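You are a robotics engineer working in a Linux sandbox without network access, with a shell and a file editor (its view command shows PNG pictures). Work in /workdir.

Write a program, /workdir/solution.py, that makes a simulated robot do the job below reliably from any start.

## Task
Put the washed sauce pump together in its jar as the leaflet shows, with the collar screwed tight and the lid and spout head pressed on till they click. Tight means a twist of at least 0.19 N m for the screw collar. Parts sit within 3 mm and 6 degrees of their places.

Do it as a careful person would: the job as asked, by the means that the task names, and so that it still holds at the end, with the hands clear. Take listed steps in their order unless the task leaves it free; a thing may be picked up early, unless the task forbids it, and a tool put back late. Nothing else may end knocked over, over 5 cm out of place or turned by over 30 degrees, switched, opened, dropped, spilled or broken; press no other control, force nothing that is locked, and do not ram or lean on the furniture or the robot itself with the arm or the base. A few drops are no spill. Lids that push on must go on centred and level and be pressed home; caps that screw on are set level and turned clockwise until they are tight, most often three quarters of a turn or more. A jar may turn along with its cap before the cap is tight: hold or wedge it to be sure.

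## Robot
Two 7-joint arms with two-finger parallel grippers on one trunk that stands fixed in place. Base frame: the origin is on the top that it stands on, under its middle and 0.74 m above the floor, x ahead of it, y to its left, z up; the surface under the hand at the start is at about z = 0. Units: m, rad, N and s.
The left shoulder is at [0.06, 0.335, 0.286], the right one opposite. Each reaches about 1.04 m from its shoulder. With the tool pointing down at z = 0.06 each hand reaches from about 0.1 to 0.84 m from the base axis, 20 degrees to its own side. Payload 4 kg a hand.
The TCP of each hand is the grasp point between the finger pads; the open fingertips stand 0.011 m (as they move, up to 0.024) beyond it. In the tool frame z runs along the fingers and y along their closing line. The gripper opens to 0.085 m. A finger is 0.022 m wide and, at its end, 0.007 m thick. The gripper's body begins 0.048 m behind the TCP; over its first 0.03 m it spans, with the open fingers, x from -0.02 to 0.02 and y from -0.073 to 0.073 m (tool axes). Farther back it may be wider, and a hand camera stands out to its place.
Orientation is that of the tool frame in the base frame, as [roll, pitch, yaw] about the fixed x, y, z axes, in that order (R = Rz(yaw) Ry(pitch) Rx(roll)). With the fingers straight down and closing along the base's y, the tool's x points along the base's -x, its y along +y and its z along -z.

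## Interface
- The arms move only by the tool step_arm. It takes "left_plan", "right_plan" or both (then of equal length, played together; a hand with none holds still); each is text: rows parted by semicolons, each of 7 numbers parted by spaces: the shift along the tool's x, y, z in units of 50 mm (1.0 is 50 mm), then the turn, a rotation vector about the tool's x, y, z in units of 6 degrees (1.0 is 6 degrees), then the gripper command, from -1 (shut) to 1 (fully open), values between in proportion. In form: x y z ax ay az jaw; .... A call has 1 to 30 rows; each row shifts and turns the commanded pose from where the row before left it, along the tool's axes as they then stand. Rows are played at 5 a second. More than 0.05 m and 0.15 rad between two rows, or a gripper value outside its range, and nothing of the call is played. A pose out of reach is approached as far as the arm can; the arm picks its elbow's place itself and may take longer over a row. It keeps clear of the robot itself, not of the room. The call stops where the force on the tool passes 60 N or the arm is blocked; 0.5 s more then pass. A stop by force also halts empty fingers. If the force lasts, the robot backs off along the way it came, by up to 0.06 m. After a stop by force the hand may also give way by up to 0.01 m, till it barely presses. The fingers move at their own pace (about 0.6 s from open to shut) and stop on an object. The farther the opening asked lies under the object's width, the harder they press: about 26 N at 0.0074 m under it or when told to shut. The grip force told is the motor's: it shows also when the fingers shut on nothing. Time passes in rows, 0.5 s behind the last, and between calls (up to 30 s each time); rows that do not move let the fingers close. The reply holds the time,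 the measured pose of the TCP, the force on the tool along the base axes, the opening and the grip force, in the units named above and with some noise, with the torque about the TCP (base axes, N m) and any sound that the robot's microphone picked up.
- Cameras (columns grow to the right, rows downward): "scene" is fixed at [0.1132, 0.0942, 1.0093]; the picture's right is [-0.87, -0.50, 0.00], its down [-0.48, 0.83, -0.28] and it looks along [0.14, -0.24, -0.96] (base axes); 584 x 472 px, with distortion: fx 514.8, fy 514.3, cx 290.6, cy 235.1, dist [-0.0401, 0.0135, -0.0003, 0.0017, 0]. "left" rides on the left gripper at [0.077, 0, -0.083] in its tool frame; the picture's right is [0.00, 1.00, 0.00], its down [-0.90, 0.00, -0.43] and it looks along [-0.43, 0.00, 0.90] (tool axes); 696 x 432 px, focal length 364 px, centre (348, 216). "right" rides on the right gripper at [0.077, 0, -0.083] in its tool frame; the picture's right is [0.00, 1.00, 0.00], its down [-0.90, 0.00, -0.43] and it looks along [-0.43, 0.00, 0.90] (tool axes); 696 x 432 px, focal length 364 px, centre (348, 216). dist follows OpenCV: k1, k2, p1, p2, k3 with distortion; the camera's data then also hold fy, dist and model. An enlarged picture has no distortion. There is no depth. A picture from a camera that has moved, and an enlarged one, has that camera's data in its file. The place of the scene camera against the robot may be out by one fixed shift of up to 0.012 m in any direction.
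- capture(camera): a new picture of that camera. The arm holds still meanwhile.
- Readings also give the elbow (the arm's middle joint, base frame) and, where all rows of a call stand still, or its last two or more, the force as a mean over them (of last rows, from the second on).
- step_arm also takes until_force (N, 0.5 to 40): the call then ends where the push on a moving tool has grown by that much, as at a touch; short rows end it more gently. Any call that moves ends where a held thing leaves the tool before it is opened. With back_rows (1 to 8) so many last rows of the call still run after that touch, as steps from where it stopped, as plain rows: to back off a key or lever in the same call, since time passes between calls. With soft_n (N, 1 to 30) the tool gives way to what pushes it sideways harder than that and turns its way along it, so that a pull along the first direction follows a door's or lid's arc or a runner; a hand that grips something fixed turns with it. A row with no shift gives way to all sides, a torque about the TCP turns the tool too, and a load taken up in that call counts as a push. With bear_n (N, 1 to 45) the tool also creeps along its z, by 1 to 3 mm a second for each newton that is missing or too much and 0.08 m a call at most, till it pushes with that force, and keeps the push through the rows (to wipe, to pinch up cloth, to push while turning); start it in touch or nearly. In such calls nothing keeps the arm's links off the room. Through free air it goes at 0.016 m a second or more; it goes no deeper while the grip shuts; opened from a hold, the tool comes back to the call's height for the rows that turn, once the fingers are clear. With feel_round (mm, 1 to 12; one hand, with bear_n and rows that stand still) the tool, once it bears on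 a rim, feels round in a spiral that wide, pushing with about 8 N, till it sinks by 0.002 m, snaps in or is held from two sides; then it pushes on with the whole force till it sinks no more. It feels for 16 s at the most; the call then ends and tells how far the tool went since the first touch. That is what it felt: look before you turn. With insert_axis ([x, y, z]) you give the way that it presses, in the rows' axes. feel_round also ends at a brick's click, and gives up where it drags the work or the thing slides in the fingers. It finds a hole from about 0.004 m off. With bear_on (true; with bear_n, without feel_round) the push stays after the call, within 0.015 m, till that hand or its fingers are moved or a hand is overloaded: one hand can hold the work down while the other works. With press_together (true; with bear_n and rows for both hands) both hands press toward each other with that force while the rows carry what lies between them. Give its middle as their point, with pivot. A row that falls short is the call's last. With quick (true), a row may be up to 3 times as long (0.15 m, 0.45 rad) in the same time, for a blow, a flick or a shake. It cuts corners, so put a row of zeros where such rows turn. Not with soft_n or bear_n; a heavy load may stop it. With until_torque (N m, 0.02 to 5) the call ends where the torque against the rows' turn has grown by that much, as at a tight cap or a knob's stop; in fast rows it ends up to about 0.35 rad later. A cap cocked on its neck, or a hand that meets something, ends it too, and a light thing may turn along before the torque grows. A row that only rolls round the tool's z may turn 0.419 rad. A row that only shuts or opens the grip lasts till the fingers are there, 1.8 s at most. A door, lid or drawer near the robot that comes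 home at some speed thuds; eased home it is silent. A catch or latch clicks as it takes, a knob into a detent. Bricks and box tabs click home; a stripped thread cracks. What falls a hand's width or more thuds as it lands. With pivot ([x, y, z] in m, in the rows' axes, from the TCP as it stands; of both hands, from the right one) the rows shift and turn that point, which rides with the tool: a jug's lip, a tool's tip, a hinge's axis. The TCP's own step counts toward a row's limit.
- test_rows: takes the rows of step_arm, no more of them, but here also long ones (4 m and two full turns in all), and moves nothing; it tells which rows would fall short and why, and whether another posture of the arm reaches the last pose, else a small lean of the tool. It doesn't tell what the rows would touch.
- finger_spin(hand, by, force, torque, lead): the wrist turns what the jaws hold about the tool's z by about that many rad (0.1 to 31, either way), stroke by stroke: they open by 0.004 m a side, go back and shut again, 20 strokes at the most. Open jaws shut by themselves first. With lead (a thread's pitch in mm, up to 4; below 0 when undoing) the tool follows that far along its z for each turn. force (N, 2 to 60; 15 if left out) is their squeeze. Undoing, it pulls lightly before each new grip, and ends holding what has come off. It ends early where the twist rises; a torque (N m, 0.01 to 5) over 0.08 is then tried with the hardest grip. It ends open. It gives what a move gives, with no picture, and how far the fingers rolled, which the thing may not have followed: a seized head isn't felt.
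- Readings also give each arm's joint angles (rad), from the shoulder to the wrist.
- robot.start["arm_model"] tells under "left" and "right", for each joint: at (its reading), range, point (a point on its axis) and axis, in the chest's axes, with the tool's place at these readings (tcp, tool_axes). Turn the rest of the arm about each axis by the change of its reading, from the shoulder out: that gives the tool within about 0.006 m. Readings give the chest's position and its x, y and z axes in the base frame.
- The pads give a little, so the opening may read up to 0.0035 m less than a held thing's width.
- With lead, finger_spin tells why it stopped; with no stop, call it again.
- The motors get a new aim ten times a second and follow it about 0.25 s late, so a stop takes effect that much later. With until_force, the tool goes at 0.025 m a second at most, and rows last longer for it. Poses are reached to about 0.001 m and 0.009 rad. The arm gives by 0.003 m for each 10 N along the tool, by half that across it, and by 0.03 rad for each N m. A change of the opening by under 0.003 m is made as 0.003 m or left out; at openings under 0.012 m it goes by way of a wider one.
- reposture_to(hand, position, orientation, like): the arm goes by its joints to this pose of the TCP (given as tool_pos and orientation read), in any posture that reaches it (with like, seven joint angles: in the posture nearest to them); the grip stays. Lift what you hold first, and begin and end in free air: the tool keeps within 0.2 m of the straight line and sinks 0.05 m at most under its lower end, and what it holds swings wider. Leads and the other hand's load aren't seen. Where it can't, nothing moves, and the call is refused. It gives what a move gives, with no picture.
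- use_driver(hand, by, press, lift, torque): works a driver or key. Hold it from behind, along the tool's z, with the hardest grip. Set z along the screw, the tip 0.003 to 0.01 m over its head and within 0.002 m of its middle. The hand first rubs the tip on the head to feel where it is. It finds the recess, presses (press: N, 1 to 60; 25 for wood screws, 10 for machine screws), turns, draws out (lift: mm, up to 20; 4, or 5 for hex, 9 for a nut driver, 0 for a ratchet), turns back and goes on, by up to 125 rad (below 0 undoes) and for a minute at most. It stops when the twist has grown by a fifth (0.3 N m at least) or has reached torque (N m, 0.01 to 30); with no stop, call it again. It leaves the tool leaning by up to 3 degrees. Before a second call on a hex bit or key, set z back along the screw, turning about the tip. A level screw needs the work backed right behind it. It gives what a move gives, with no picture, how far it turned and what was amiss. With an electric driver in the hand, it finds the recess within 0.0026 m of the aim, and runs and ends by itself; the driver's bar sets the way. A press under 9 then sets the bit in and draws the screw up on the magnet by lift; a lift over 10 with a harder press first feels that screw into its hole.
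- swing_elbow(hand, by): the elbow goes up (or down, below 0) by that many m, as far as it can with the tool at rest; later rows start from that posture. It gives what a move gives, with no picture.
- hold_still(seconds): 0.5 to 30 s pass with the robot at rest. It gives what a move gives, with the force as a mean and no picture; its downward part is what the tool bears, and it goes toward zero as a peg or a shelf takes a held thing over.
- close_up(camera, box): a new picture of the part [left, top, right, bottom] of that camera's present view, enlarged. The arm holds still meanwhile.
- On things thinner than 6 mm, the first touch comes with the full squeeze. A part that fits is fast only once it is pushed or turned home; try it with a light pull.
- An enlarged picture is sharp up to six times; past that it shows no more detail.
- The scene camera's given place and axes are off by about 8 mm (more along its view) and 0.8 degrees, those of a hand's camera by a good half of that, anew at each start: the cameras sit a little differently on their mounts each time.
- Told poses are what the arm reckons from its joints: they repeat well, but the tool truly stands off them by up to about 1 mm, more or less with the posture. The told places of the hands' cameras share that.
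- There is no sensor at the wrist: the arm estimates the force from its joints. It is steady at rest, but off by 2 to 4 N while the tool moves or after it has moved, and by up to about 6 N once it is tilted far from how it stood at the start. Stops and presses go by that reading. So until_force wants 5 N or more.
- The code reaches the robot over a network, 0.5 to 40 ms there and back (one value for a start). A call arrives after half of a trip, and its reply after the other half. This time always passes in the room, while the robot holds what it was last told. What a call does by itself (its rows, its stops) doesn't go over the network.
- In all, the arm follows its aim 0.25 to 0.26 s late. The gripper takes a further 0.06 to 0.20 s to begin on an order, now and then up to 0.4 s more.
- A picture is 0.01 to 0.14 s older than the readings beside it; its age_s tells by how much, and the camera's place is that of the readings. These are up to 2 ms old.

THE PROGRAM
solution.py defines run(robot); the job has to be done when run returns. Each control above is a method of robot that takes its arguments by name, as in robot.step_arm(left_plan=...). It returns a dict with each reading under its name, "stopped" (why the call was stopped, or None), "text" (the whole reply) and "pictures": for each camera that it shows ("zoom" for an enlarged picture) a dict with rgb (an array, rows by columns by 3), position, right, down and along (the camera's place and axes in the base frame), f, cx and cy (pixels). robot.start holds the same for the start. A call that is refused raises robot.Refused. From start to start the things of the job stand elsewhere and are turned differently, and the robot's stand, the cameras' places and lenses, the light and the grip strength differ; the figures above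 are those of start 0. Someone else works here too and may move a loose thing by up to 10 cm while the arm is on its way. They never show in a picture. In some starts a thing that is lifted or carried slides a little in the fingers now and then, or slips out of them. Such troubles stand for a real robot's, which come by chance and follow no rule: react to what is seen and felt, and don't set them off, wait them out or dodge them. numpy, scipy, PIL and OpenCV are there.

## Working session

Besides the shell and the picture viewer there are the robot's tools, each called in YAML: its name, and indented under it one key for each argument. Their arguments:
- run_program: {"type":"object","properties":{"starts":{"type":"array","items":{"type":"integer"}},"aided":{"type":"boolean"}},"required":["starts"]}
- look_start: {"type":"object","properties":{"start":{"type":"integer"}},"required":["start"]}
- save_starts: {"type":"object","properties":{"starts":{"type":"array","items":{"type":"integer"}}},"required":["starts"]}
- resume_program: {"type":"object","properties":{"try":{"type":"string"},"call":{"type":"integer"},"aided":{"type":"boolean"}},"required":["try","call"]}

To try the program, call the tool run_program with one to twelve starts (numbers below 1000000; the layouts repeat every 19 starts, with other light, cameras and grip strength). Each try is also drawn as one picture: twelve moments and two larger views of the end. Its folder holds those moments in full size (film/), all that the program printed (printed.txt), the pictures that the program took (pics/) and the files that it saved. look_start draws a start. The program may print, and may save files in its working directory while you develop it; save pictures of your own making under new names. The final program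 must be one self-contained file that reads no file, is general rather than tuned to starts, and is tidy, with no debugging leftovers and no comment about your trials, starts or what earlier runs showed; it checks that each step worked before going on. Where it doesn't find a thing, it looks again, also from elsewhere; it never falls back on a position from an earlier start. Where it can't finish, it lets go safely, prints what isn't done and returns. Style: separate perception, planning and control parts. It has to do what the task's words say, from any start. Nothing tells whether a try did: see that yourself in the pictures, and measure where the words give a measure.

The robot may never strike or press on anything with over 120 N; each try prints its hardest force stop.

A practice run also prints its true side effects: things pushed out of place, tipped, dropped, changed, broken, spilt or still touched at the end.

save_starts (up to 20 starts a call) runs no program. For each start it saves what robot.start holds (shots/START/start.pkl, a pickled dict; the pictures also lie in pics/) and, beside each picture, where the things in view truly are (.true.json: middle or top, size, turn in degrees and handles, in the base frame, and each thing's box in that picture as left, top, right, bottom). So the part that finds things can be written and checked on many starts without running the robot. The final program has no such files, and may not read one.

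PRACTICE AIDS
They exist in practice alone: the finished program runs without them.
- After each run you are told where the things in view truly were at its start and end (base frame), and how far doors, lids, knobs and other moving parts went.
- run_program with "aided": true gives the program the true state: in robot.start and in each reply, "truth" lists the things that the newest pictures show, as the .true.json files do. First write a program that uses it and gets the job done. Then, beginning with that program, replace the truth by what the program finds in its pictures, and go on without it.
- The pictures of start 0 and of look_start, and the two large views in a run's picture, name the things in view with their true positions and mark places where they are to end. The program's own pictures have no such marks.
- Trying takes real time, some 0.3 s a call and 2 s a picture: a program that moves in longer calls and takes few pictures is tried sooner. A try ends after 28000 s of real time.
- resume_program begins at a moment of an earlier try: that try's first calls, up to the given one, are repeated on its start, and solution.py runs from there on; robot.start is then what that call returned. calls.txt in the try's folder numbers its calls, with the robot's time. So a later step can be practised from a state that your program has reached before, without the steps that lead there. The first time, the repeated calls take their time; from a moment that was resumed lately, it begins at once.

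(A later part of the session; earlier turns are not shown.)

```bash
cd /workdir && cat src/50_planning.py src/60_control.py
```

```text
# ======================================================================================
# Planning: where the hands can go, and how a part is best taken and put down
# ======================================================================================

SIDES = dict(left=1, right=-1)
UPPER_ARM, FOREARM, WRIST = 0.4207, 0.3144, 0.3095
JOINT_SIGNS = dict(left=np.array([-1, 1, 1, 1, 1, 1, 1]), right=np.array([1, 1, -1, 1, -1, 1, -1]))
TRAVEL_HEIGHT = 0.32    # an empty hand passes over everything at this height
PAD = 0.008             # a part is held this far behind the fingertips
YAWS = np.arange(24) * np.pi / 12


def joints_for(side, pose):
    """The joint angles that bring the tool to the pose with the elbow up."""
    span = pose[:3, 3] - WRIST * pose[:3, 2] - (0.06, 0.3354 * SIDES[side], 0.2859)
    swing = np.arctan2(span[1], span[0])
    elbow = np.arccos(np.clip((span @ span - UPPER_ARM ** 2 - FOREARM ** 2) / (2 * UPPER_ARM * FOREARM), -1, 1))
    lean = np.arctan2(np.hypot(*span[:2]), span[2])
    lean -= np.arctan2(FOREARM * np.sin(elbow), UPPER_ARM + FOREARM * np.cos(elbow))
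    wrist = turn([0, -lean - elbow, 0]) @ turn([0, 0, -swing]) @ pose[:3, :3] @ np.diag([-1, -1, 1])
    twist = wrap(np.arctan2(wrist[1, 2], wrist[0, 2]), np.pi)
    wrist = turn([0, 0, -twist]) @ wrist
    bend, roll = np.arctan2(wrist[0, 2], wrist[2, 2]), np.arctan2(wrist[1, 0], wrist[1, 1])
    return np.array([swing, lean, 0, elbow, twist, bend, roll]) * JOINT_SIGNS[side]


def leeway(side, pose):
    """How far the joints are from their limits at the pose; below 0 it is out of reach."""
    swing, _, _, elbow, twist, bend, roll = np.abs(joints_for(side, pose))
    return min(elbow - 0.3, 2.53 - elbow, 2.04 - bend, 2.9 - roll, 1.3 - twist, 2.2 - swing)


def strain(side, pose):
    """A cost for working at the pose and straight above it; infinite where the arm cannot."""
    least = min(leeway(side, pose), leeway(side, overhead(pose)))
    outward = SIDES[side] * transform(pose, [(0, 0, 0), (0, 0, -WRIST)])[:, 1]
    if least < 0.04 or outward.min() < -0.28 or outward[1] > 0.64:      # the other hand and the wall are there
        return np.inf
    return 3 * max(0.2 - least, 0) + 0.12 * abs(joints_for(side, pose)[6]) + 3 * max(-outward[0], 0)


def overhead(pose):
    return raised(pose, max(TRAVEL_HEIGHT - pose[2, 3], 0))


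def clearance(pose, boxes, obstacles):
    """The least gap, up to 3 cm, between boxes that ride on the tool and the obstacles, which are points."""
    local = transform(inverse(pose), obstacles)
    around = Box(np.min([box.low for box in boxes], axis=0), np.max([box.high for box in boxes], axis=0))
    local = local[around.gap(local) < 0.03]
    return min(box.gap(local).min(initial=0.03) for box in boxes)


def lowest_point(pose, boxes):
    return transform(pose, np.vstack([box.corners for box in boxes]))[:, 2].min()


def lookouts(side, far=False):
    """Poses from which a hand's camera sees its half of the table; the first is where the hand waits."""
    places = [(0.33, 0.44, -90, 0), (0.33, 0.2, -90, 0), (0.33, 0.0, -90, 0), (0.33, 0.1, 0, 15)]
    if far:
        places += [(0.34, 0.3, 90, 0), (0.48, 0.45, 60, 0), (0.26, 0.55, 180, 0), (0.3, 0.12, 180, 0)]
    sign = SIDES[side]
    return [tool_pose((x, sign * y, 0.38), sign * np.radians(yaw), np.radians(pitch)) for x, y, yaw, pitch in places]


def calibration_poses(side, jar):
    """Poses that show the jar from all round, from near by and from farther off."""
    facing = np.arctan2(jar[1, 3] - 0.3354 * SIDES[side], jar[0, 3] - 0.06) + np.pi
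    rolls = np.array([-2.35, -0.8, 0.8, 2.35]) * SIDES[side]
    far = [tool_pose(jar[:3, 3] + TRAVEL_HEIGHT * UP - 0.1 * heading(yaw), yaw) for yaw in facing + rolls]
    near = [tool_pose(jar[:3, 3] + 0.17 * UP, yaw) for yaw in facing - rolls]
    return [pose for pose in far + near if leeway(side, pose) > 0]


def viewpoint(side, joints, points, screens, obstacles):
    """A pose high over the points from which the hand's camera sees them well, near the present joints; or None."""
    target, hand = points.mean(axis=0), hand_boxes(0.085)

    def cost(pose):
        if leeway(side, pose) < 0.04 or clearance(pose, hand, obstacles) < 0.025:
            return np.inf
        hidden = hidden_from(transform(pose, HAND_CAMERA), points, screens).mean()
        return 10 * hidden + 6 * (1 + pose[2, 2]) + 0.2 * np.abs(joints_for(side, pose) - joints).max()

    poses = [tool_pose(target + (TRAVEL_HEIGHT - target[2]) * (UP - np.tan(pitch) * heading(yaw)), yaw, pitch)
             for yaw in YAWS[::2] for pitch in (0, 0.3, 0.6)]
    best = min(poses, key=cost)
    return best if np.isfinite(cost(best)) else None


def fingers_down(side, roll, point, spot):
    """The pose with the fingers straight down, and the wrist near this roll, that has a spot of the tool at a point."""
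    poses = [tool_pose(point, yaw) @ make_pose(-spot) for yaw in YAWS]
    best = min(poses, key=lambda pose: strain(side, pose) + 0.3 * abs(joints_for(side, pose)[6] - roll))
    if np.isinf(strain(side, best)):
        raise Trouble("the hand cannot stand straight over it")
    return best


@dataclass
class Grasp:
    """A way to take a part."""
    part: Part
    side: str
    tool: np.ndarray
    place: float            # where the pads meet the part, along its axis
    width: float            # what the fingers close on
    opening: float          # how wide they come
    cost: float


def grasps(part, pose, obstacles):
    """The ways to take the part from above where it lies, the cheapest first."""
    body, axis = transform(pose, part.thing.shape.surface), pose[:3, 2]
    if is_standing(pose):
        width, place, floor = part.width, part.hold + PAD, pose[2, 3] + part.hold
        lean, pitches = turn_onto(UP, axis), (0, 0.2, 0.35, 0.5, -0.2, -0.35)
    elif part.waist:
        (width, place), floor = part.waist, body[:, 2].min() + 2 * MM
        lean, pitches = np.eye(3), np.linspace(-0.78, 0.78, 7)
    else:
        return []
    centre = transform(pose, place * UP)
    yaws = YAWS if abs(axis[2]) > 0.7 else np.arctan2(axis[1], axis[0]) + np.array([0, np.pi])
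    fingers, found = hand_boxes(width)[4:], []
    for yaw, pitch in product(yaws, pitches):
        tool = make_pose(centre, lean @ tool_pose(centre, yaw, pitch)[:3, :3])
        tool = shifted(tool, (PAD - fingertip(width)) * tool[:3, 2])
        tool = raised(tool, max(floor - lowest_point(tool, fingers), 0))
        strains = {side: strain(side, tool) for side in SIDES}
        if np.isinf(min(strains.values())) or clearance(tool, hand_boxes(width + 8 * MM), body) < 1.5 * MM:
            continue
        for spare in (0.02, 0.01):
            hand = hand_boxes(width + spare)
            gap = min(clearance(raised(tool, height), hand, obstacles) for height in (0, 0.03, 0.06, 0.1))
            if gap > 2 * MM and lowest_point(tool, hand[:4]) > 8 * MM:
                cost = 3 * abs(pitch) + 0.5 * (pitch < 0) + 200 * max(0.012 - gap, 0) + 100 * (0.02 - spare)
                found += [Grasp(part, side, tool, place, width, width + spare, cost + strains[side]) for side in SIDES]
    return sorted((grasp for grasp in found if np.isfinite(grasp.cost)), key=lambda grasp: grasp.cost)


def plan_transfer(part, pose, goals_for, obstacles, lift=0.0):
    """The cheapest grasp, and the tool's pose at the goal. goals_for(grasp) gives (the part's pose, a cost).

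    The hand has to be free from lift above the goal upwards.
    """
    best, least = None, np.inf
    for grasp in grasps(part, pose, obstacles):
        hand = hand_boxes(grasp.opening)
        for goal, cost in goals_for(grasp) if grasp.cost < least else ():
            tool = goal @ inverse(pose) @ grasp.tool
            drop = max(2 * MM - lowest_point(tool, hand), 0)
            cost += grasp.cost + 100 * drop
            if cost < least and drop < 0.015:
                tool = raised(tool, drop)
                cost += strain(grasp.side, tool)
                cost += 0.2 * abs(joints_for(grasp.side, tool)[6] - joints_for(grasp.side, grasp.tool)[6])
                if cost < least and all(clearance(raised(tool, lift + height), hand, obstacles) > 5 * MM
                                        for height in (0, 0.05, 0.1)):
                    best, least = (grasp, tool), cost
    if best is None:
        raise Trouble("neither hand can take it where it lies")
    return best


def plan_insertion(part, pose, jar, top, obstacles):
    """A transfer to the jar, whose parts so far reach up to top. The spout is to point over the label."""
    height = max(part.seat, top - part.hold)
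    quarters = [turned(raised(jar, height), quarter * np.pi / 2) for quarter in range(4)]
    if part.name == "spout":
        goals = zip(quarters, (0, 6, 6, 6))
    elif part.name == "lid":
        goals = zip(quarters, (0, 0, 0, 0))
    else:
        goals = ((upright(*jar[:2, 3], height, yaw), 0) for yaw in YAWS[::2])
    goals = list(goals)
    return plan_transfer(part, pose, lambda grasp: goals, obstacles, lift=0.02)


def free_spots(part, pose, obstacles):
    """Places on the table with room for the part and the fingers, the nearest first."""
    spots = [spot for spot in product(np.arange(0.24, 0.5, 0.06), np.arange(-0.42, 0.43, 0.06))
             if np.linalg.norm(obstacles[:, :2] - spot, axis=1).min() > 0.04 + part.thing.shape.radius / 2]
    return sorted(spots, key=lambda spot: np.linalg.norm(pose[:2, 3] - spot))


def plan_righting(part, pose, obstacles):
    """A transfer that stands a fallen part up on a free spot, or that lays an overturned one on its side."""
    spots = free_spots(part, pose, obstacles)

    def goals_for(grasp):
        if abs(pose[2, 2]) < 0.7:
            turns = [turn_onto(pose[:3, 2], UP)]
        else:
            turns = [turn(sign * np.pi / 2 * grasp.tool[:3, 1]) for sign in (-1, 1)]
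        for rotation in turns:
            lie, lean = part.thing.shape.resting(rotation @ pose[:3, :3]), np.arccos(-rotation[2] @ grasp.tool[:3, 2])
            for spot, yaw in product(spots[:8] + spots[8::4], YAWS[::2]):
                yield upright(*spot, 0, yaw) @ lie, 2 * lean ** 2 + 3 * np.linalg.norm(pose[:2, 3] - spot)

    return plan_transfer(part, pose, goals_for, obstacles)


def route(side, start, end, boxes, obstacles):
    """Poses that lead from over the start to over the end at the lowest safe height, or None."""
    twist = wrap(np.arctan2(*end[1::-1, 1]) - np.arctan2(*start[1::-1, 1]))
    for spin in (twist, twist - np.copysign(2 * np.pi, twist)):
        for height in np.arange(max(start[2, 3], end[2, 3]), 0.45, 0.015):
            first, last = raised(start, height - start[2, 3]), turned(raised(end, height - end[2, 3]), -spin)
            count = int(max(distance(first, last) / 0.015, (angle_between(first, last) + abs(spin)) / 0.12)) + 2
            path = [turned(blend(first, last, share), share * spin) for share in np.linspace(0, 1, count)]
            if any(leeway(side, pose) < 0 for pose in path):
                break
            if all(clearance(pose, boxes, obstacles) > 0.025 for pose in path):
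                return path
    return None


def lowest_release(tool, hand, obstacles, reach):
    """How far, up to reach, the tool can sink from this pose before the hand comes too near anything."""
    for depth in np.arange(0, reach, MM):
        if clearance(raised(tool, -depth - MM), hand, obstacles) < 1.5 * MM:
            return depth
    return reach

# ======================================================================================
# Control
# ======================================================================================

class Arm:
    """One arm: its latest readings, the pose that it was last sent to, and its moves."""
    ROW_SHIFT, ROW_TURN, ROWS_PER_CALL = 0.05, np.radians(6), 30
    WIDEST, CAREFUL_BELOW = 0.085, 0.2

    def __init__(self, robot, side, sounds):
        self.robot, self.side, self.sounds = robot, side, sounds
        self.read(robot.start)
        self.aim, self.asked_opening = self.pose, min(self.opening, self.WIDEST)

    @property
    def roll(self):
        return self.joints[6]

    def read(self, reply):
        """Takes in a reply. Returns why its call was stopped, or None."""
        rotation = Rotation.from_euler("xyz", reply[f"{self.side}_orientation"]).as_matrix()
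        self.pose = make_pose(reply[f"{self.side}_tool_pos"], rotation)
        self.force = np.array(reply[f"{self.side}_force"])
        self.twist = reply[f"{self.side}_ft_torque"][2]
        self.joints = np.array(reply[f"{self.side}_joint angles"])
        self.opening = reply[f"{self.side}_opening"]
        self.sounds += re.findall("snap|pop", " ".join(re.findall("heard:.*", reply["text"])))
        self.at_rest = False
        return reply["stopped"]

    def row(self, start, end):
        step = inverse(start) @ end
        numbers = [*step[:3, 3] / self.ROW_SHIFT, *rotvec_of(step[:3, :3]) / self.ROW_TURN,
                   2 * self.asked_opening / self.WIDEST - 1]
        return " ".join(f"{number:.6f}" for number in numbers)

    def follow(self, poses, **options):
        """Plays one row for each pose. Returns why it stopped early, or None."""
        for first in range(0, len(poses), self.ROWS_PER_CALL):
            part = [self.aim, *poses[first:first + self.ROWS_PER_CALL]]
            plan = "; ".join(self.row(a, b) for a, b in zip(part, part[1:]))
            reply = self.robot.step_arm(**{f"{self.side}_plan": plan}, **options)
            stopped = self.read(reply) or ("it is out of reach" if "out of reach" in reply["text"] else None)
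            self.aim = self.pose if stopped else part[-1]
            if stopped or distance(self.pose, self.aim) > 0.012:
                return stopped or "the arm is held back"
        return None

    def line(self, goals, step):
        poses = []
        for start, end in zip([self.aim, *goals], goals):
            count = int(max(distance(start, end) / step - 1e-6, angle_between(start, end) / 0.13)) + 1
            poses += [blend(start, end, (i + 1) / count) for i in range(count)]
        return poses

    def move(self, *goals, step=0.03, rest=0):
        """Goes straight from goal to goal by step metres a row, then stays there for rest rows."""
        stopped = self.follow(self.line(goals, step) + [goals[-1]] * rest)
        if stopped:
            raise Trouble(stopped)

    def feel(self, goal, force, step=5 * MM):
        """Goes straight for the goal till the push has grown by force. Returns whether it was stopped."""
        return bool(self.follow(self.line([goal], step), until_force=force))

    def trim(self, goal):
        """Makes up for what the tool stands off the goal that it was sent to."""
        for _ in range(2):
            self.settle()
            if distance(self.pose, goal) < 0.25 * MM and angle_between(self.pose, goal) < 0.003:
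                break
            self.move(goal @ inverse(self.pose) @ self.aim)

    def descend(self, goal, step=0.03):
        """Comes down to the goal: briskly at first, and with care where things may stand."""
        careful = raised(goal, max(self.CAREFUL_BELOW - goal[2, 3], 0))
        if self.aim[2, 3] > careful[2, 3] + MM:
            self.move(careful, step=step)
        if distance(self.aim, goal) > 0.1 * MM and self.feel(goal, 10):
            raise Trouble("the hand met something on its way down")

    def rise(self):
        if self.aim[2, 3] < TRAVEL_HEIGHT - MM:
            stopped = self.follow(self.line([overhead(self.aim)], 0.03))
            if self.pose[2, 3] < TRAVEL_HEIGHT - 0.03:
                raise Trouble(stopped)

    def travel(self, goal):
        """Rises, swings over the table by its joints and comes down to the goal."""
        self.rise()
        above = overhead(goal)
        try:
            stopped = self.read(self.robot.reposture_to(
                hand=self.side, position=above[:3, 3].tolist(), like=joints_for(self.side, above).tolist(),
                orientation=Rotation.from_matrix(above[:3, :3]).as_euler("xyz").tolist()))
        except self.robot.Refused as refusal:
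            raise Trouble(str(refusal)) from refusal
        self.aim = self.pose if stopped else above
        if stopped:
            raise Trouble(stopped)
        self.descend(goal)

    def set_fingers(self, opening):
        self.asked_opening = float(np.clip(opening, 0, self.WIDEST))
        self.follow([self.aim] * 5)

    def holds(self, width):
        return self.asked_opening == 0 and abs(self.opening - width) < 4.5 * MM

    def screw(self, angle, pitch, twist):
        """Turns what lies between the fingers clockwise, stroke by stroke. Returns whether the twist was reached."""
        stopped = self.read(self.robot.finger_spin(hand=self.side, by=angle, force=20, torque=twist, lead=pitch / MM))
        self.aim, self.asked_opening = self.pose, self.opening
        return "twist" in (stopped or "")

    def settle(self):
        if not self.at_rest:
            self.read(self.robot.hold_still(seconds=0.5))
            self.at_rest = True
```

```bash
cd /workdir && cat src/70_bench.py
```

```text
# ======================================================================================
# The job
# ======================================================================================

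CLEARLY_SEEN = 0.45     # the least support of a fit in an enlarged view
LIKELY = 0.2            # the least rating of a place in wide views
TABLE = ((-0.02, 0.82), (-0.72, 0.72))
WORKTOP = ((0.04, 0.64), (-0.6, 0.6))
FAR_EDGE = ((0.45, 0.8), (-0.36, 0.36))


class Bench:
    """The two hands with their cameras, what they have heard, and where they have seen the things."""

    def __init__(self, robot):
        self.sounds, self.side, self.poses, self.stack = [], "right", {}, ["jar"]
        self.arms = {side: Arm(robot, side, self.sounds) for side in SIDES}
        self.cameras = {side: Camera(robot, arm) for side, arm in self.arms.items()}

    @property
    def arm(self):
        return self.arms[self.side]

    @property
    def camera(self):
        return self.cameras[self.side]

    @property
    def top(self):
        """How high the jar and the parts in it reach."""
        return max(THINGS[name].shape.heights(self.poses[name])[1] for name in self.stack)

    def screens(self, *but):
        return FIXTURES + [(THINGS[name].bulk or THINGS[name].shape, pose) for name, pose in self.poses.items()
                           if name not in but]

    def obstacles(self, *but):
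        return np.vstack([transform(pose, shape.surface) for shape, pose in self.screens(*but)])

    def use(self, side):
        """Makes this hand the working one, while the other waits out of the way."""
        if side != self.side:
            other, = set(SIDES) - {side}
            self.arms[other].travel(lookouts(other)[0])
            self.side = side

    def past_fingers(self, view):
        return view.behind([(Shape(*hand_boxes(self.arm.opening)[4:]), self.arm.pose)])

    def look(self):
        return self.past_fingers(self.camera.look())

    def zoom(self, name, pose, margin=0.012):
        """An enlarged view of the thing at the pose, behind all else that is known."""
        points = transform(pose, THINGS[name].shape.surface)
        open_to_view = ~hidden_from((self.arm.pose @ self.camera.mount)[:3, 3], points, self.screens(name))
        view = self.past_fingers(self.camera.zoom(points[open_to_view] if open_to_view.any() else points, margin))
        return view.behind(view.screens + self.screens(name))

    def tour(self, far=False):
        """Wide views of the table from both hands."""
        views = []
        for side in sorted(SIDES, key=lambda side: side != self.side):
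            self.use(side)
            for pose in lookouts(side, far):
                self.arm.travel(pose)
                views.append(self.look())
        return views

    def is_over_jar(self, name):
        return name in self.poses and ground_distance(self.poses[name], self.poses["jar"]) < 0.02

    def place(self, name, pose):
        """Notes a thing's pose. The jar and its lid take along all that is in them."""
        if name in self.stack and name in self.poses:
            old = self.poses[name]
            quarter_turn = THINGS[name].period
            moved = upright(*pose[:2, 3], old[2, 3], yaw_of(old) + wrap(yaw_of(pose) - yaw_of(old), quarter_turn))
            self.poses.update({member: moved @ inverse(old) @ self.poses[member] for member in self.poses
                               if self.is_over_jar(member)})
        else:
            self.poses[name] = pose

    def add_to_stack(self, part):
        jar, yaw = self.poses["jar"], yaw_of(self.poses[part.name])
        self.poses[part.name] = upright(*jar[:2, 3], part.home, yaw - wrap(yaw - yaw_of(jar), np.pi / 2))
        self.stack.append(part.name)

    def measure(self, name, guess, reach):
        """The fit of a resting thing near the guess, from where the hand is now."""
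        return fit_resting(THINGS[name], guess, self.zoom(name, guess, reach + 0.004), reach)

    def inspect(self, name, guess):
        """Goes to look closely from above for a thing near the guess. A fit counts for less where much is hidden."""
        points, screens = transform(guess, THINGS[name].shape.samples), self.screens(name, *self.stack[1:])
        sideways = points[:, 1].mean()
        self.use(self.side if SIDES[self.side] * sideways > -0.05 else "left" if sideways > 0 else "right")
        tool = viewpoint(self.side, self.arm.joints, points, screens, self.obstacles())
        if tool is None:
            return Fit(guess, 0.0)
        self.arm.travel(tool)
        fit = self.measure(name, guess, 0.014)
        hidden = hidden_from(transform(tool, HAND_CAMERA), transform(fit.pose, THINGS[name].shape.samples), screens)
        return Fit(fit.pose, fit.support * min(1.4 * (1 - hidden.mean()), 1) * (1 if self.camera.calibrated else 1.3))

    def candidates(self, name, views, region):
        """Where the wide views may show the thing: on the table, or fallen onto the jar."""
        thing = THINGS[name]
        views = [view.behind(view.screens + self.screens(*(self.stack if name in self.stack else [name])))
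                 for view in views]
        if name in self.stack:
            places = scan(thing, thing.lies, views, region, self.poses[name][2, 3] if name in self.poses else 0.0)
        else:
            shelf = 0.106 if "lid" in self.stack else 0.096
            places = scan(thing, thing.lies, views, region)
            places += scan(thing, thing.lies, views, np.add.outer(self.poses["jar"][:2, 3], (-0.06, 0.05)), shelf)
        return [fit.pose for fit in distinct(thing, places) if fit.support > LIKELY]

    def guesses(self, name):
        """Where to look for a thing: where it was last seen, then where ever wider searches may show it."""
        if name in self.poses:
            yield self.poses[name] if name in self.stack else THINGS[name].on_table(self.poses[name])
        yield from self.candidates(name, [self.look()], WORKTOP)[:2]
        yield from self.candidates(name, self.tour(), WORKTOP)[:3]
        for _ in range(2):
            yield from self.candidates(name, self.tour(far=True), TABLE)[:3]

    def locate(self, name):
        """Finds a thing and notes its pose. A doubtful fit is only taken when no sure one turns up."""
        fits = []
        for guess in self.guesses(name):
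            fits.append(self.inspect(name, guess))
            if fits[-1].support > THINGS[name].sure:
                break
        if not fits or best_of(fits).support < CLEARLY_SEEN:
            raise DeadEnd(f"the {name} is nowhere to be seen")
        self.place(name, best_of(fits).pose)

    def locate_stack(self):
        self.locate("lid" if "lid" in self.stack else "jar")

    def find_threaded(self, part):
        """Whether a part that was last known to be over the jar now sits on its axis; notes its pose if so."""
        if not self.is_over_jar(part.name):
            return False
        roll = self.arm.roll
        pose = self.look_along_axis(part, roll)
        if pose is None:
            self.locate_stack()
            pose = self.look_along_axis(part, roll - np.copysign(np.pi / 2, roll))
        if pose is not None:
            self.poses[part.name] = pose
        return pose is not None

    def look_along_axis(self, part, roll):
        """The pose of the part on the jar's axis or in the barrel's bore, or None; seen with this roll of the wrist."""
        last = self.poses[part.name]
        home = upright(*self.poses["jar"][:2, 3], part.home, yaw_of(last))
        top = home[:3, 3] + (max(part.thing.shape.heights(last)[1], self.top) - part.home) * UP
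        if part.covers:
            self.arm.travel(fingers_down(self.side, roll, top + 0.15 * UP, self.camera.mount[:3, 3]))
            return home if covers_dark(self.poses["barrel"], self.zoom(part.name, home), *part.covers) else None
        self.arm.travel(fingers_down(self.side, roll, top + 0.06 * UP, np.zeros(3)))
        rise = max(last[2, 3] - part.home, 0)
        view = self.zoom(part.name, raised(home, min(rise, 0.01)), 0.012 + rise / 2)
        fit = fit_threaded(part.thing, home, view, rise + 3 * MM)
        return fit.pose if fit.support > CLEARLY_SEEN else None

    def review(self, views, *but):
        """Brings the places of the loose things up to date, as far as the wide views can tell."""
        for name, thing in THINGS.items():
            if name in self.stack or name in but:
                continue
            screened = [view.behind(view.screens + self.screens(name)) for view in views]
            known = name in self.poses
            if known and (rate(thing, self.poses[name], screened) or Fit(None, 1)).support > LIKELY / 2:
                continue
            if known or len(views) > 1:
                places = scan(thing, thing.lies if known else thing.lies[:1], screened,
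                              FAR_EDGE if name == "leaflet" else WORKTOP)
                if places and places[0].support > LIKELY:
                    self.poses[name] = places[0].pose

    def survey(self):
        """Finds the jar, sets both cameras true on it, and then finds all else."""
        self.use("left")
        self.arm.travel(lookouts("left")[0])
        self.locate("jar")
        for side in sorted(SIDES, key=lambda side: side != self.side):
            jar_views = self.calibrate_camera(side)
        views = self.tour()
        self.review(views)
        jar_views = [view.behind(view.screens + self.screens("jar")) for view in jar_views + views]
        self.poses["jar"] = face_label(self.poses["jar"], jar_views)

    def calibrate_camera(self, side):
        """Finds how this hand's camera truly sits. Returns the views of the jar that this took."""
        for _ in range(3):
            self.use(side)
            views = []
            for pose in calibration_poses(side, self.poses["jar"]):
                self.arm.travel(pose)
                views.append(self.zoom("jar", self.poses["jar"], 0.02))
            correction, fit = calibrate(THINGS["jar"], self.poses["jar"], views)
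            if fit.support > 0.55:
                self.camera.mount, self.camera.calibrated = self.camera.mount @ correction, True
                self.place("jar", fit.pose)
                return [view.corrected(correction) for view in views]
            self.locate("jar")
        raise DeadEnd(f"the {side} hand's views of the jar do not agree")
```

```bash
cd /workdir && cat src/80_job.py
```

```text
class Assembly:
    """Puts the parts in, one by one, and looks after each step whether it has worked."""
    ROUNDS = 12             # of looking and acting, for one part
    HOVER = 0.05            # a hand stops this far over its goal to look
    CARRY_STEP = 0.015
    HOME = 2 * MM           # a part that is seen or felt this near its seat counts as home
    SQUARE = 0.045          # a part that is seen turned by less than this counts as square to the jar
    TIGHT = 0.28            # N m

    def __init__(self, bench):
        self.bench, self.grasp, self.hold, self.source = bench, None, None, None

    @property
    def arm(self):
        return self.bench.arm

    def install(self, part):
        """Does for the part whatever its state calls for, over and over, till it is home."""
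        self.bench.sounds.clear()
        troubled = False
        for _ in range(self.ROUNDS):
            try:
                if troubled:
                    self.let_go()
                    self.bench.locate_stack()
                troubled = False
                if self.advance(part):
                    return self.bench.add_to_stack(part)
            except Trouble as trouble:
                print(f"{part.name}: {trouble}")
                troubled = True
        raise DeadEnd(f"the {part.name} would not go in")

    def advance(self, part):
        """Looks where the part is and takes it one step further. Returns whether it is home."""
        bench = self.bench
        if not bench.find_threaded(part):
            bench.locate(part.name)
            bench.review([bench.look()], part.name, "leaflet")
        elif self.drive_home(part):
            return True
        if is_standing(bench.poses[part.name]):
            self.insert(part)
        else:
            self.set_upright(part)
        return False

    # Taking, carrying and putting down

    def pick(self, part, grasp):
        """Comes down on the part, looks once more that it is still there, and grips it."""
        bench, tool, pose = self.bench, grasp.tool, self.bench.poses[part.name]
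        bench.use(grasp.side)
        self.arm.set_fingers(grasp.opening)
        self.arm.travel(raised(tool, self.HOVER))
        for height in (self.HOVER, 0):
            self.arm.descend(raised(tool, height))
            seen = bench.measure(part.name, pose, 0.008 if height else 0.004)
            if seen.support < CLEARLY_SEEN:
                raise Trouble("it is no longer where it was seen")
            shift = (transform(seen.pose, grasp.place * UP) - transform(pose, grasp.place * UP)) * (1, 1, 0)
            tool, pose = shifted(tool, shift), seen.pose if height else shifted(pose, shift)
            bench.place(part.name, pose)
        self.arm.move(tool, step=2 * MM)
        self.arm.set_fingers(0)
        self.arm.settle()
        self.grasp, self.source, self.hold = grasp, tool, inverse(self.arm.pose) @ pose
        self.check_hold(part)

    def check_hold(self, part):
        self.bench.poses[part.name] = self.arm.pose @ self.hold
        if not self.arm.holds(self.grasp.width):
            raise Trouble("it is not between the fingers")

    def carry(self, part, goal):
        """Takes the held part up, across and down to the tool's goal."""
        body = transform(self.hold, part.thing.shape.surface)
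        boxes = hand_boxes(self.grasp.width) + [Box(body.min(axis=0), body.max(axis=0))]
        start = raised(self.arm.aim, 0.03)
        path = route(self.arm.side, start, goal, boxes, self.bench.obstacles(part.name))
        if path:
            self.arm.move(*path, step=self.CARRY_STEP)
            self.arm.descend(goal, self.CARRY_STEP)
        else:
            self.arm.travel(goal)
        self.check_hold(part)

    def measure_hold(self, part):
        """Looks how the part sits between the fingers. The glints on a polished one would only mislead."""
        self.arm.settle()
        self.check_hold(part)
        if not part.covers:
            guess = self.arm.pose @ self.hold
            pads = self.arm.pose @ make_pose((fingertip(self.grasp.width) - PAD) * UP)
            fit = fit_held(part.thing, guess, self.bench.zoom(part.name, guess, 0.015), pads)
            if fit.support < CLEARLY_SEEN:
                raise Trouble("it does not sit between the fingers as it should")
            self.hold = inverse(self.arm.pose) @ fit.pose
            self.bench.poses[part.name] = fit.pose

    def open_fingers(self):
        grasp, self.grasp = self.grasp, None
        self.bench.poses[grasp.part.name] = self.arm.pose @ self.hold
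        self.arm.set_fingers(grasp.opening)

    def release(self, part):
        """Opens the fingers and draws them up past the part."""
        self.open_fingers()
        top = part.thing.shape.heights(self.bench.poses[part.name])[1]
        self.arm.move(raised(self.arm.aim, max(top + self.HOVER - self.arm.aim[2, 3], 0.02)), step=self.CARRY_STEP)

    def put_down(self, part, tool):
        """Carries the part to where the tool's pose lets it rest on the table, and leaves it there."""
        self.carry(part, raised(tool, 0.03))
        self.arm.feel(tool, 6, step=3 * MM)
        self.release(part)

    def let_go(self):
        """After trouble: puts back what is still held, and brings the hand up into free air."""
        if self.grasp and self.arm.holds(self.grasp.width):
            try:
                self.put_down(self.grasp.part, self.source)
            except Trouble as trouble:
                print(f"It cannot be put back: {trouble}")
        if self.grasp:
            self.open_fingers()
        self.arm.rise()

    def set_upright(self, part):
        grasp, tool = plan_righting(part, self.bench.poses[part.name], self.bench.obstacles(part.name))
        self.pick(part, grasp)
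        self.put_down(part, tool)

    # Putting in

    def line_up(self, part):
        """The tool's pose that has the held part upright on the axis of its host, with its bottom at z = 0."""
        bench = self.bench
        self.measure_hold(part)
        host = bench.measure(part.host, bench.poses[part.host], 0.005)
        if host.support < CLEARLY_SEEN:
            raise Trouble(f"the {part.host} is not where it was")
        if THINGS[part.host].period:
            bench.place(part.host, host.pose)
        mouth = THINGS[part.host].top(host.pose)
        yaw = yaw_of(self.arm.pose @ self.hold)
        if part.snaps:
            yaw += wrap(yaw_of(bench.poses["jar"]) - yaw, np.pi / 2)
        return upright(*mouth[:2], 0, yaw) @ inverse(self.hold)

    def insert(self, part):
        """Fetches a standing part and lowers it into or onto the parts before it."""
        bench, pose = self.bench, self.bench.poses[part.name]
        grasp, tool = plan_insertion(part, pose, bench.poses["jar"], bench.top, bench.obstacles(part.name))
        self.pick(part, grasp)
        tool = raised(tool, -(tool @ self.hold)[2, 3])
        hover, mouth = bench.top + self.HOVER, THINGS[part.host].shape.heights(bench.poses[part.host])[1]
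        self.carry(part, raised(tool, hover))
        for _ in range(3):
            planned, tool = tool, self.line_up(part)
            if distance(planned, tool) > 4 * MM or angle_between(planned, tool) > 0.1:
                self.arm.move(raised(tool, hover), step=5 * MM)
                tool = self.line_up(part)
            if self.lower(part, tool, mouth):
                return self.release(part)
            self.arm.move(raised(tool, hover), step=self.CARRY_STEP)
        raise Trouble(f"it catches on the {part.host}")

    def lower(self, part, tool, mouth):
        """Lowers the held part as far as it goes and the fingers have room. Returns whether it has gone in."""
        arm, bench = self.arm, self.bench
        ready = raised(tool, mouth + 4 * MM)
        arm.move(raised(tool, bench.top + 0.015), step=0.01)
        if self.meets(part, ready) is not None:
            return False
        arm.trim(ready)
        hand = hand_boxes(self.grasp.width) + hand_boxes(self.grasp.opening)
        reach = mouth + 4 * MM - part.seat + (8 if part.snaps else 2) * MM
        bottom = raised(arm.aim, -lowest_release(ready, hand, bench.obstacles(part.name), reach))
        height = self.meets(part, bottom)
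        for twist in (0.2, -0.4):
            if height is not None and part.seat + 0.01 < height < mouth - 5 * MM and not part.snaps:
                bottom, eased = turned(bottom, twist, bench.poses[part.name][:3, 3]), raised(arm.aim, 0.012)
                arm.move(eased, raised(bottom, eased[2, 3] - bottom[2, 3]), step=5 * MM)
                height = self.meets(part, bottom)
        gone_in = height is None or height < max(mouth - 5 * MM, part.seat + 4 * MM)
        if gone_in and part.snaps:
            arm.feel(bottom, 22, step=MM)
        return gone_in

    def meets(self, part, tool):
        """Feels its way to the tool's pose. Returns the height at which the held part is stopped, or None."""
        touched = self.arm.feel(tool, 8, step=3 * MM)
        self.check_hold(part)
        return self.bench.poses[part.name][2, 3] if touched else None

    # Driving home

    def awaits_click(self, part):
        """Whether the part has yet to click, or something has popped out again."""
        return self.bench.sounds[-1] == "pop" if self.bench.sounds else part.snaps

    def drive_home(self, part):
        """Presses or screws down a part that sits on the axis. Returns whether it is then home."""
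        if part.thread:
            self.screw_down(part)
        elif not part.snaps and self.bench.poses[part.name][2, 3] < part.home + self.HOME:
            return True
        height = self.press(part, 28 if part.snaps else 15)
        if self.awaits_click(part):
            height = self.press(part, 40)
        if part.thread and height > part.home + self.HOME:
            self.unscrew(part)
        is_home = height < part.home + self.HOME and not self.awaits_click(part)
        if is_home and part.name == "spout":
            self.square_up(part)
        return is_home

    def square_up(self, part):
        """Turns the part about its axis till it is seen to be square to the jar."""
        bench = self.bench
        for _ in range(4):
            if not bench.find_threaded(part):
                break
            pose, jar = bench.poses[part.name], bench.poses["jar"]
            askew = wrap(yaw_of(pose) - yaw_of(jar), np.pi / 2)
            if abs(askew) < self.SQUARE:
                return
            self.pick(part, plan_insertion(part, pose, jar, bench.top, bench.obstacles(part.name))[0])
            self.arm.move(turned(self.arm.aim, -askew, pose[:3, 3]), rest=2)
            self.release(part)
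        raise Trouble("it is not seen to be square to the jar")

    def press(self, part, force):
        """Pushes the part down with the fingertips. Returns the height at which it is then felt to sit."""
        arm, pose = self.arm, self.bench.poses[part.name]
        tool = fingers_down(arm.side, arm.roll, part.thing.top(pose), fingertip(part.press) * UP)
        arm.set_fingers(part.press)
        arm.travel(raised(tool, 0.015))
        arm.feel(raised(tool, 5 * MM), 8)
        arm.feel(raised(tool, part.home - pose[2, 3] - force / 2 * MM), force, step=MM if force > 20 else 2 * MM)
        height = pose[2, 3] + arm.pose[2, 3] - tool[2, 3]
        arm.move(raised(tool, 0.04))
        return height

    def come_round(self, part):
        """Brings the open fingers round a part that sits on the axis."""
        arm, pose = self.arm, self.bench.poses[part.name]
        tool = fingers_down(arm.side, 0, pose[:3, 3] + part.hold * UP, fingertip(part.width) * UP)
        arm.set_fingers(part.width + 0.016)
        arm.travel(tool)
        arm.trim(tool)

    def unscrew(self, part):
        """Undoes a part that has got tight too early, and leaves it loose on its neck."""
        self.come_round(part)
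        self.arm.screw(-20, -3 * MM, 1.0)
        self.arm.set_fingers(part.width + 0.016)
        self.arm.move(raised(self.arm.aim, self.HOVER), step=self.CARRY_STEP)
        raise Trouble("it got tight before it was down")

    def screw_down(self, part):
        """Screws the part down, then feels in small steps that it is tight."""
        arm = self.arm
        self.come_round(part)
        if not any(arm.screw(20, 3 * MM, 0.25) for _ in range(3)):
            raise Trouble("it turns without getting tight")
        arm.move(turned(arm.aim, 0.6), turned(arm.aim, 0.55), rest=3)
        idle, twists = arm.twist, []
        arm.set_fingers(0)
        while len(twists) < 12 and not (len(twists) > 2 and np.mean(twists[-3:]) > self.TIGHT):
            arm.move(turned(arm.aim, -0.015), rest=3)
            twists.append(abs(arm.twist - idle))
        arm.set_fingers(part.width + 0.016)
        arm.move(raised(arm.aim, self.HOVER), step=self.CARRY_STEP)
        if np.mean(twists[-3:]) <= self.TIGHT:
            raise Trouble("it is not tight yet")


def run(robot):
    bench = Bench(robot)
    assembly = Assembly(bench)
    try:
        bench.survey()
        for part in PARTS:
            assembly.install(part)
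            print(f"The {part.name} is in.")
    except (Trouble, DeadEnd) as reason:
        missing = [part.name for part in PARTS if part.name not in bench.stack]
        print(f"Stopped: {reason}. Not put in: {', '.join(missing)}.")
    try:
        assembly.let_go()
        bench.arm.travel(lookouts(bench.side)[0])
    except Trouble as trouble:
        print(f"The hand is not back in its place: {trouble}")
```

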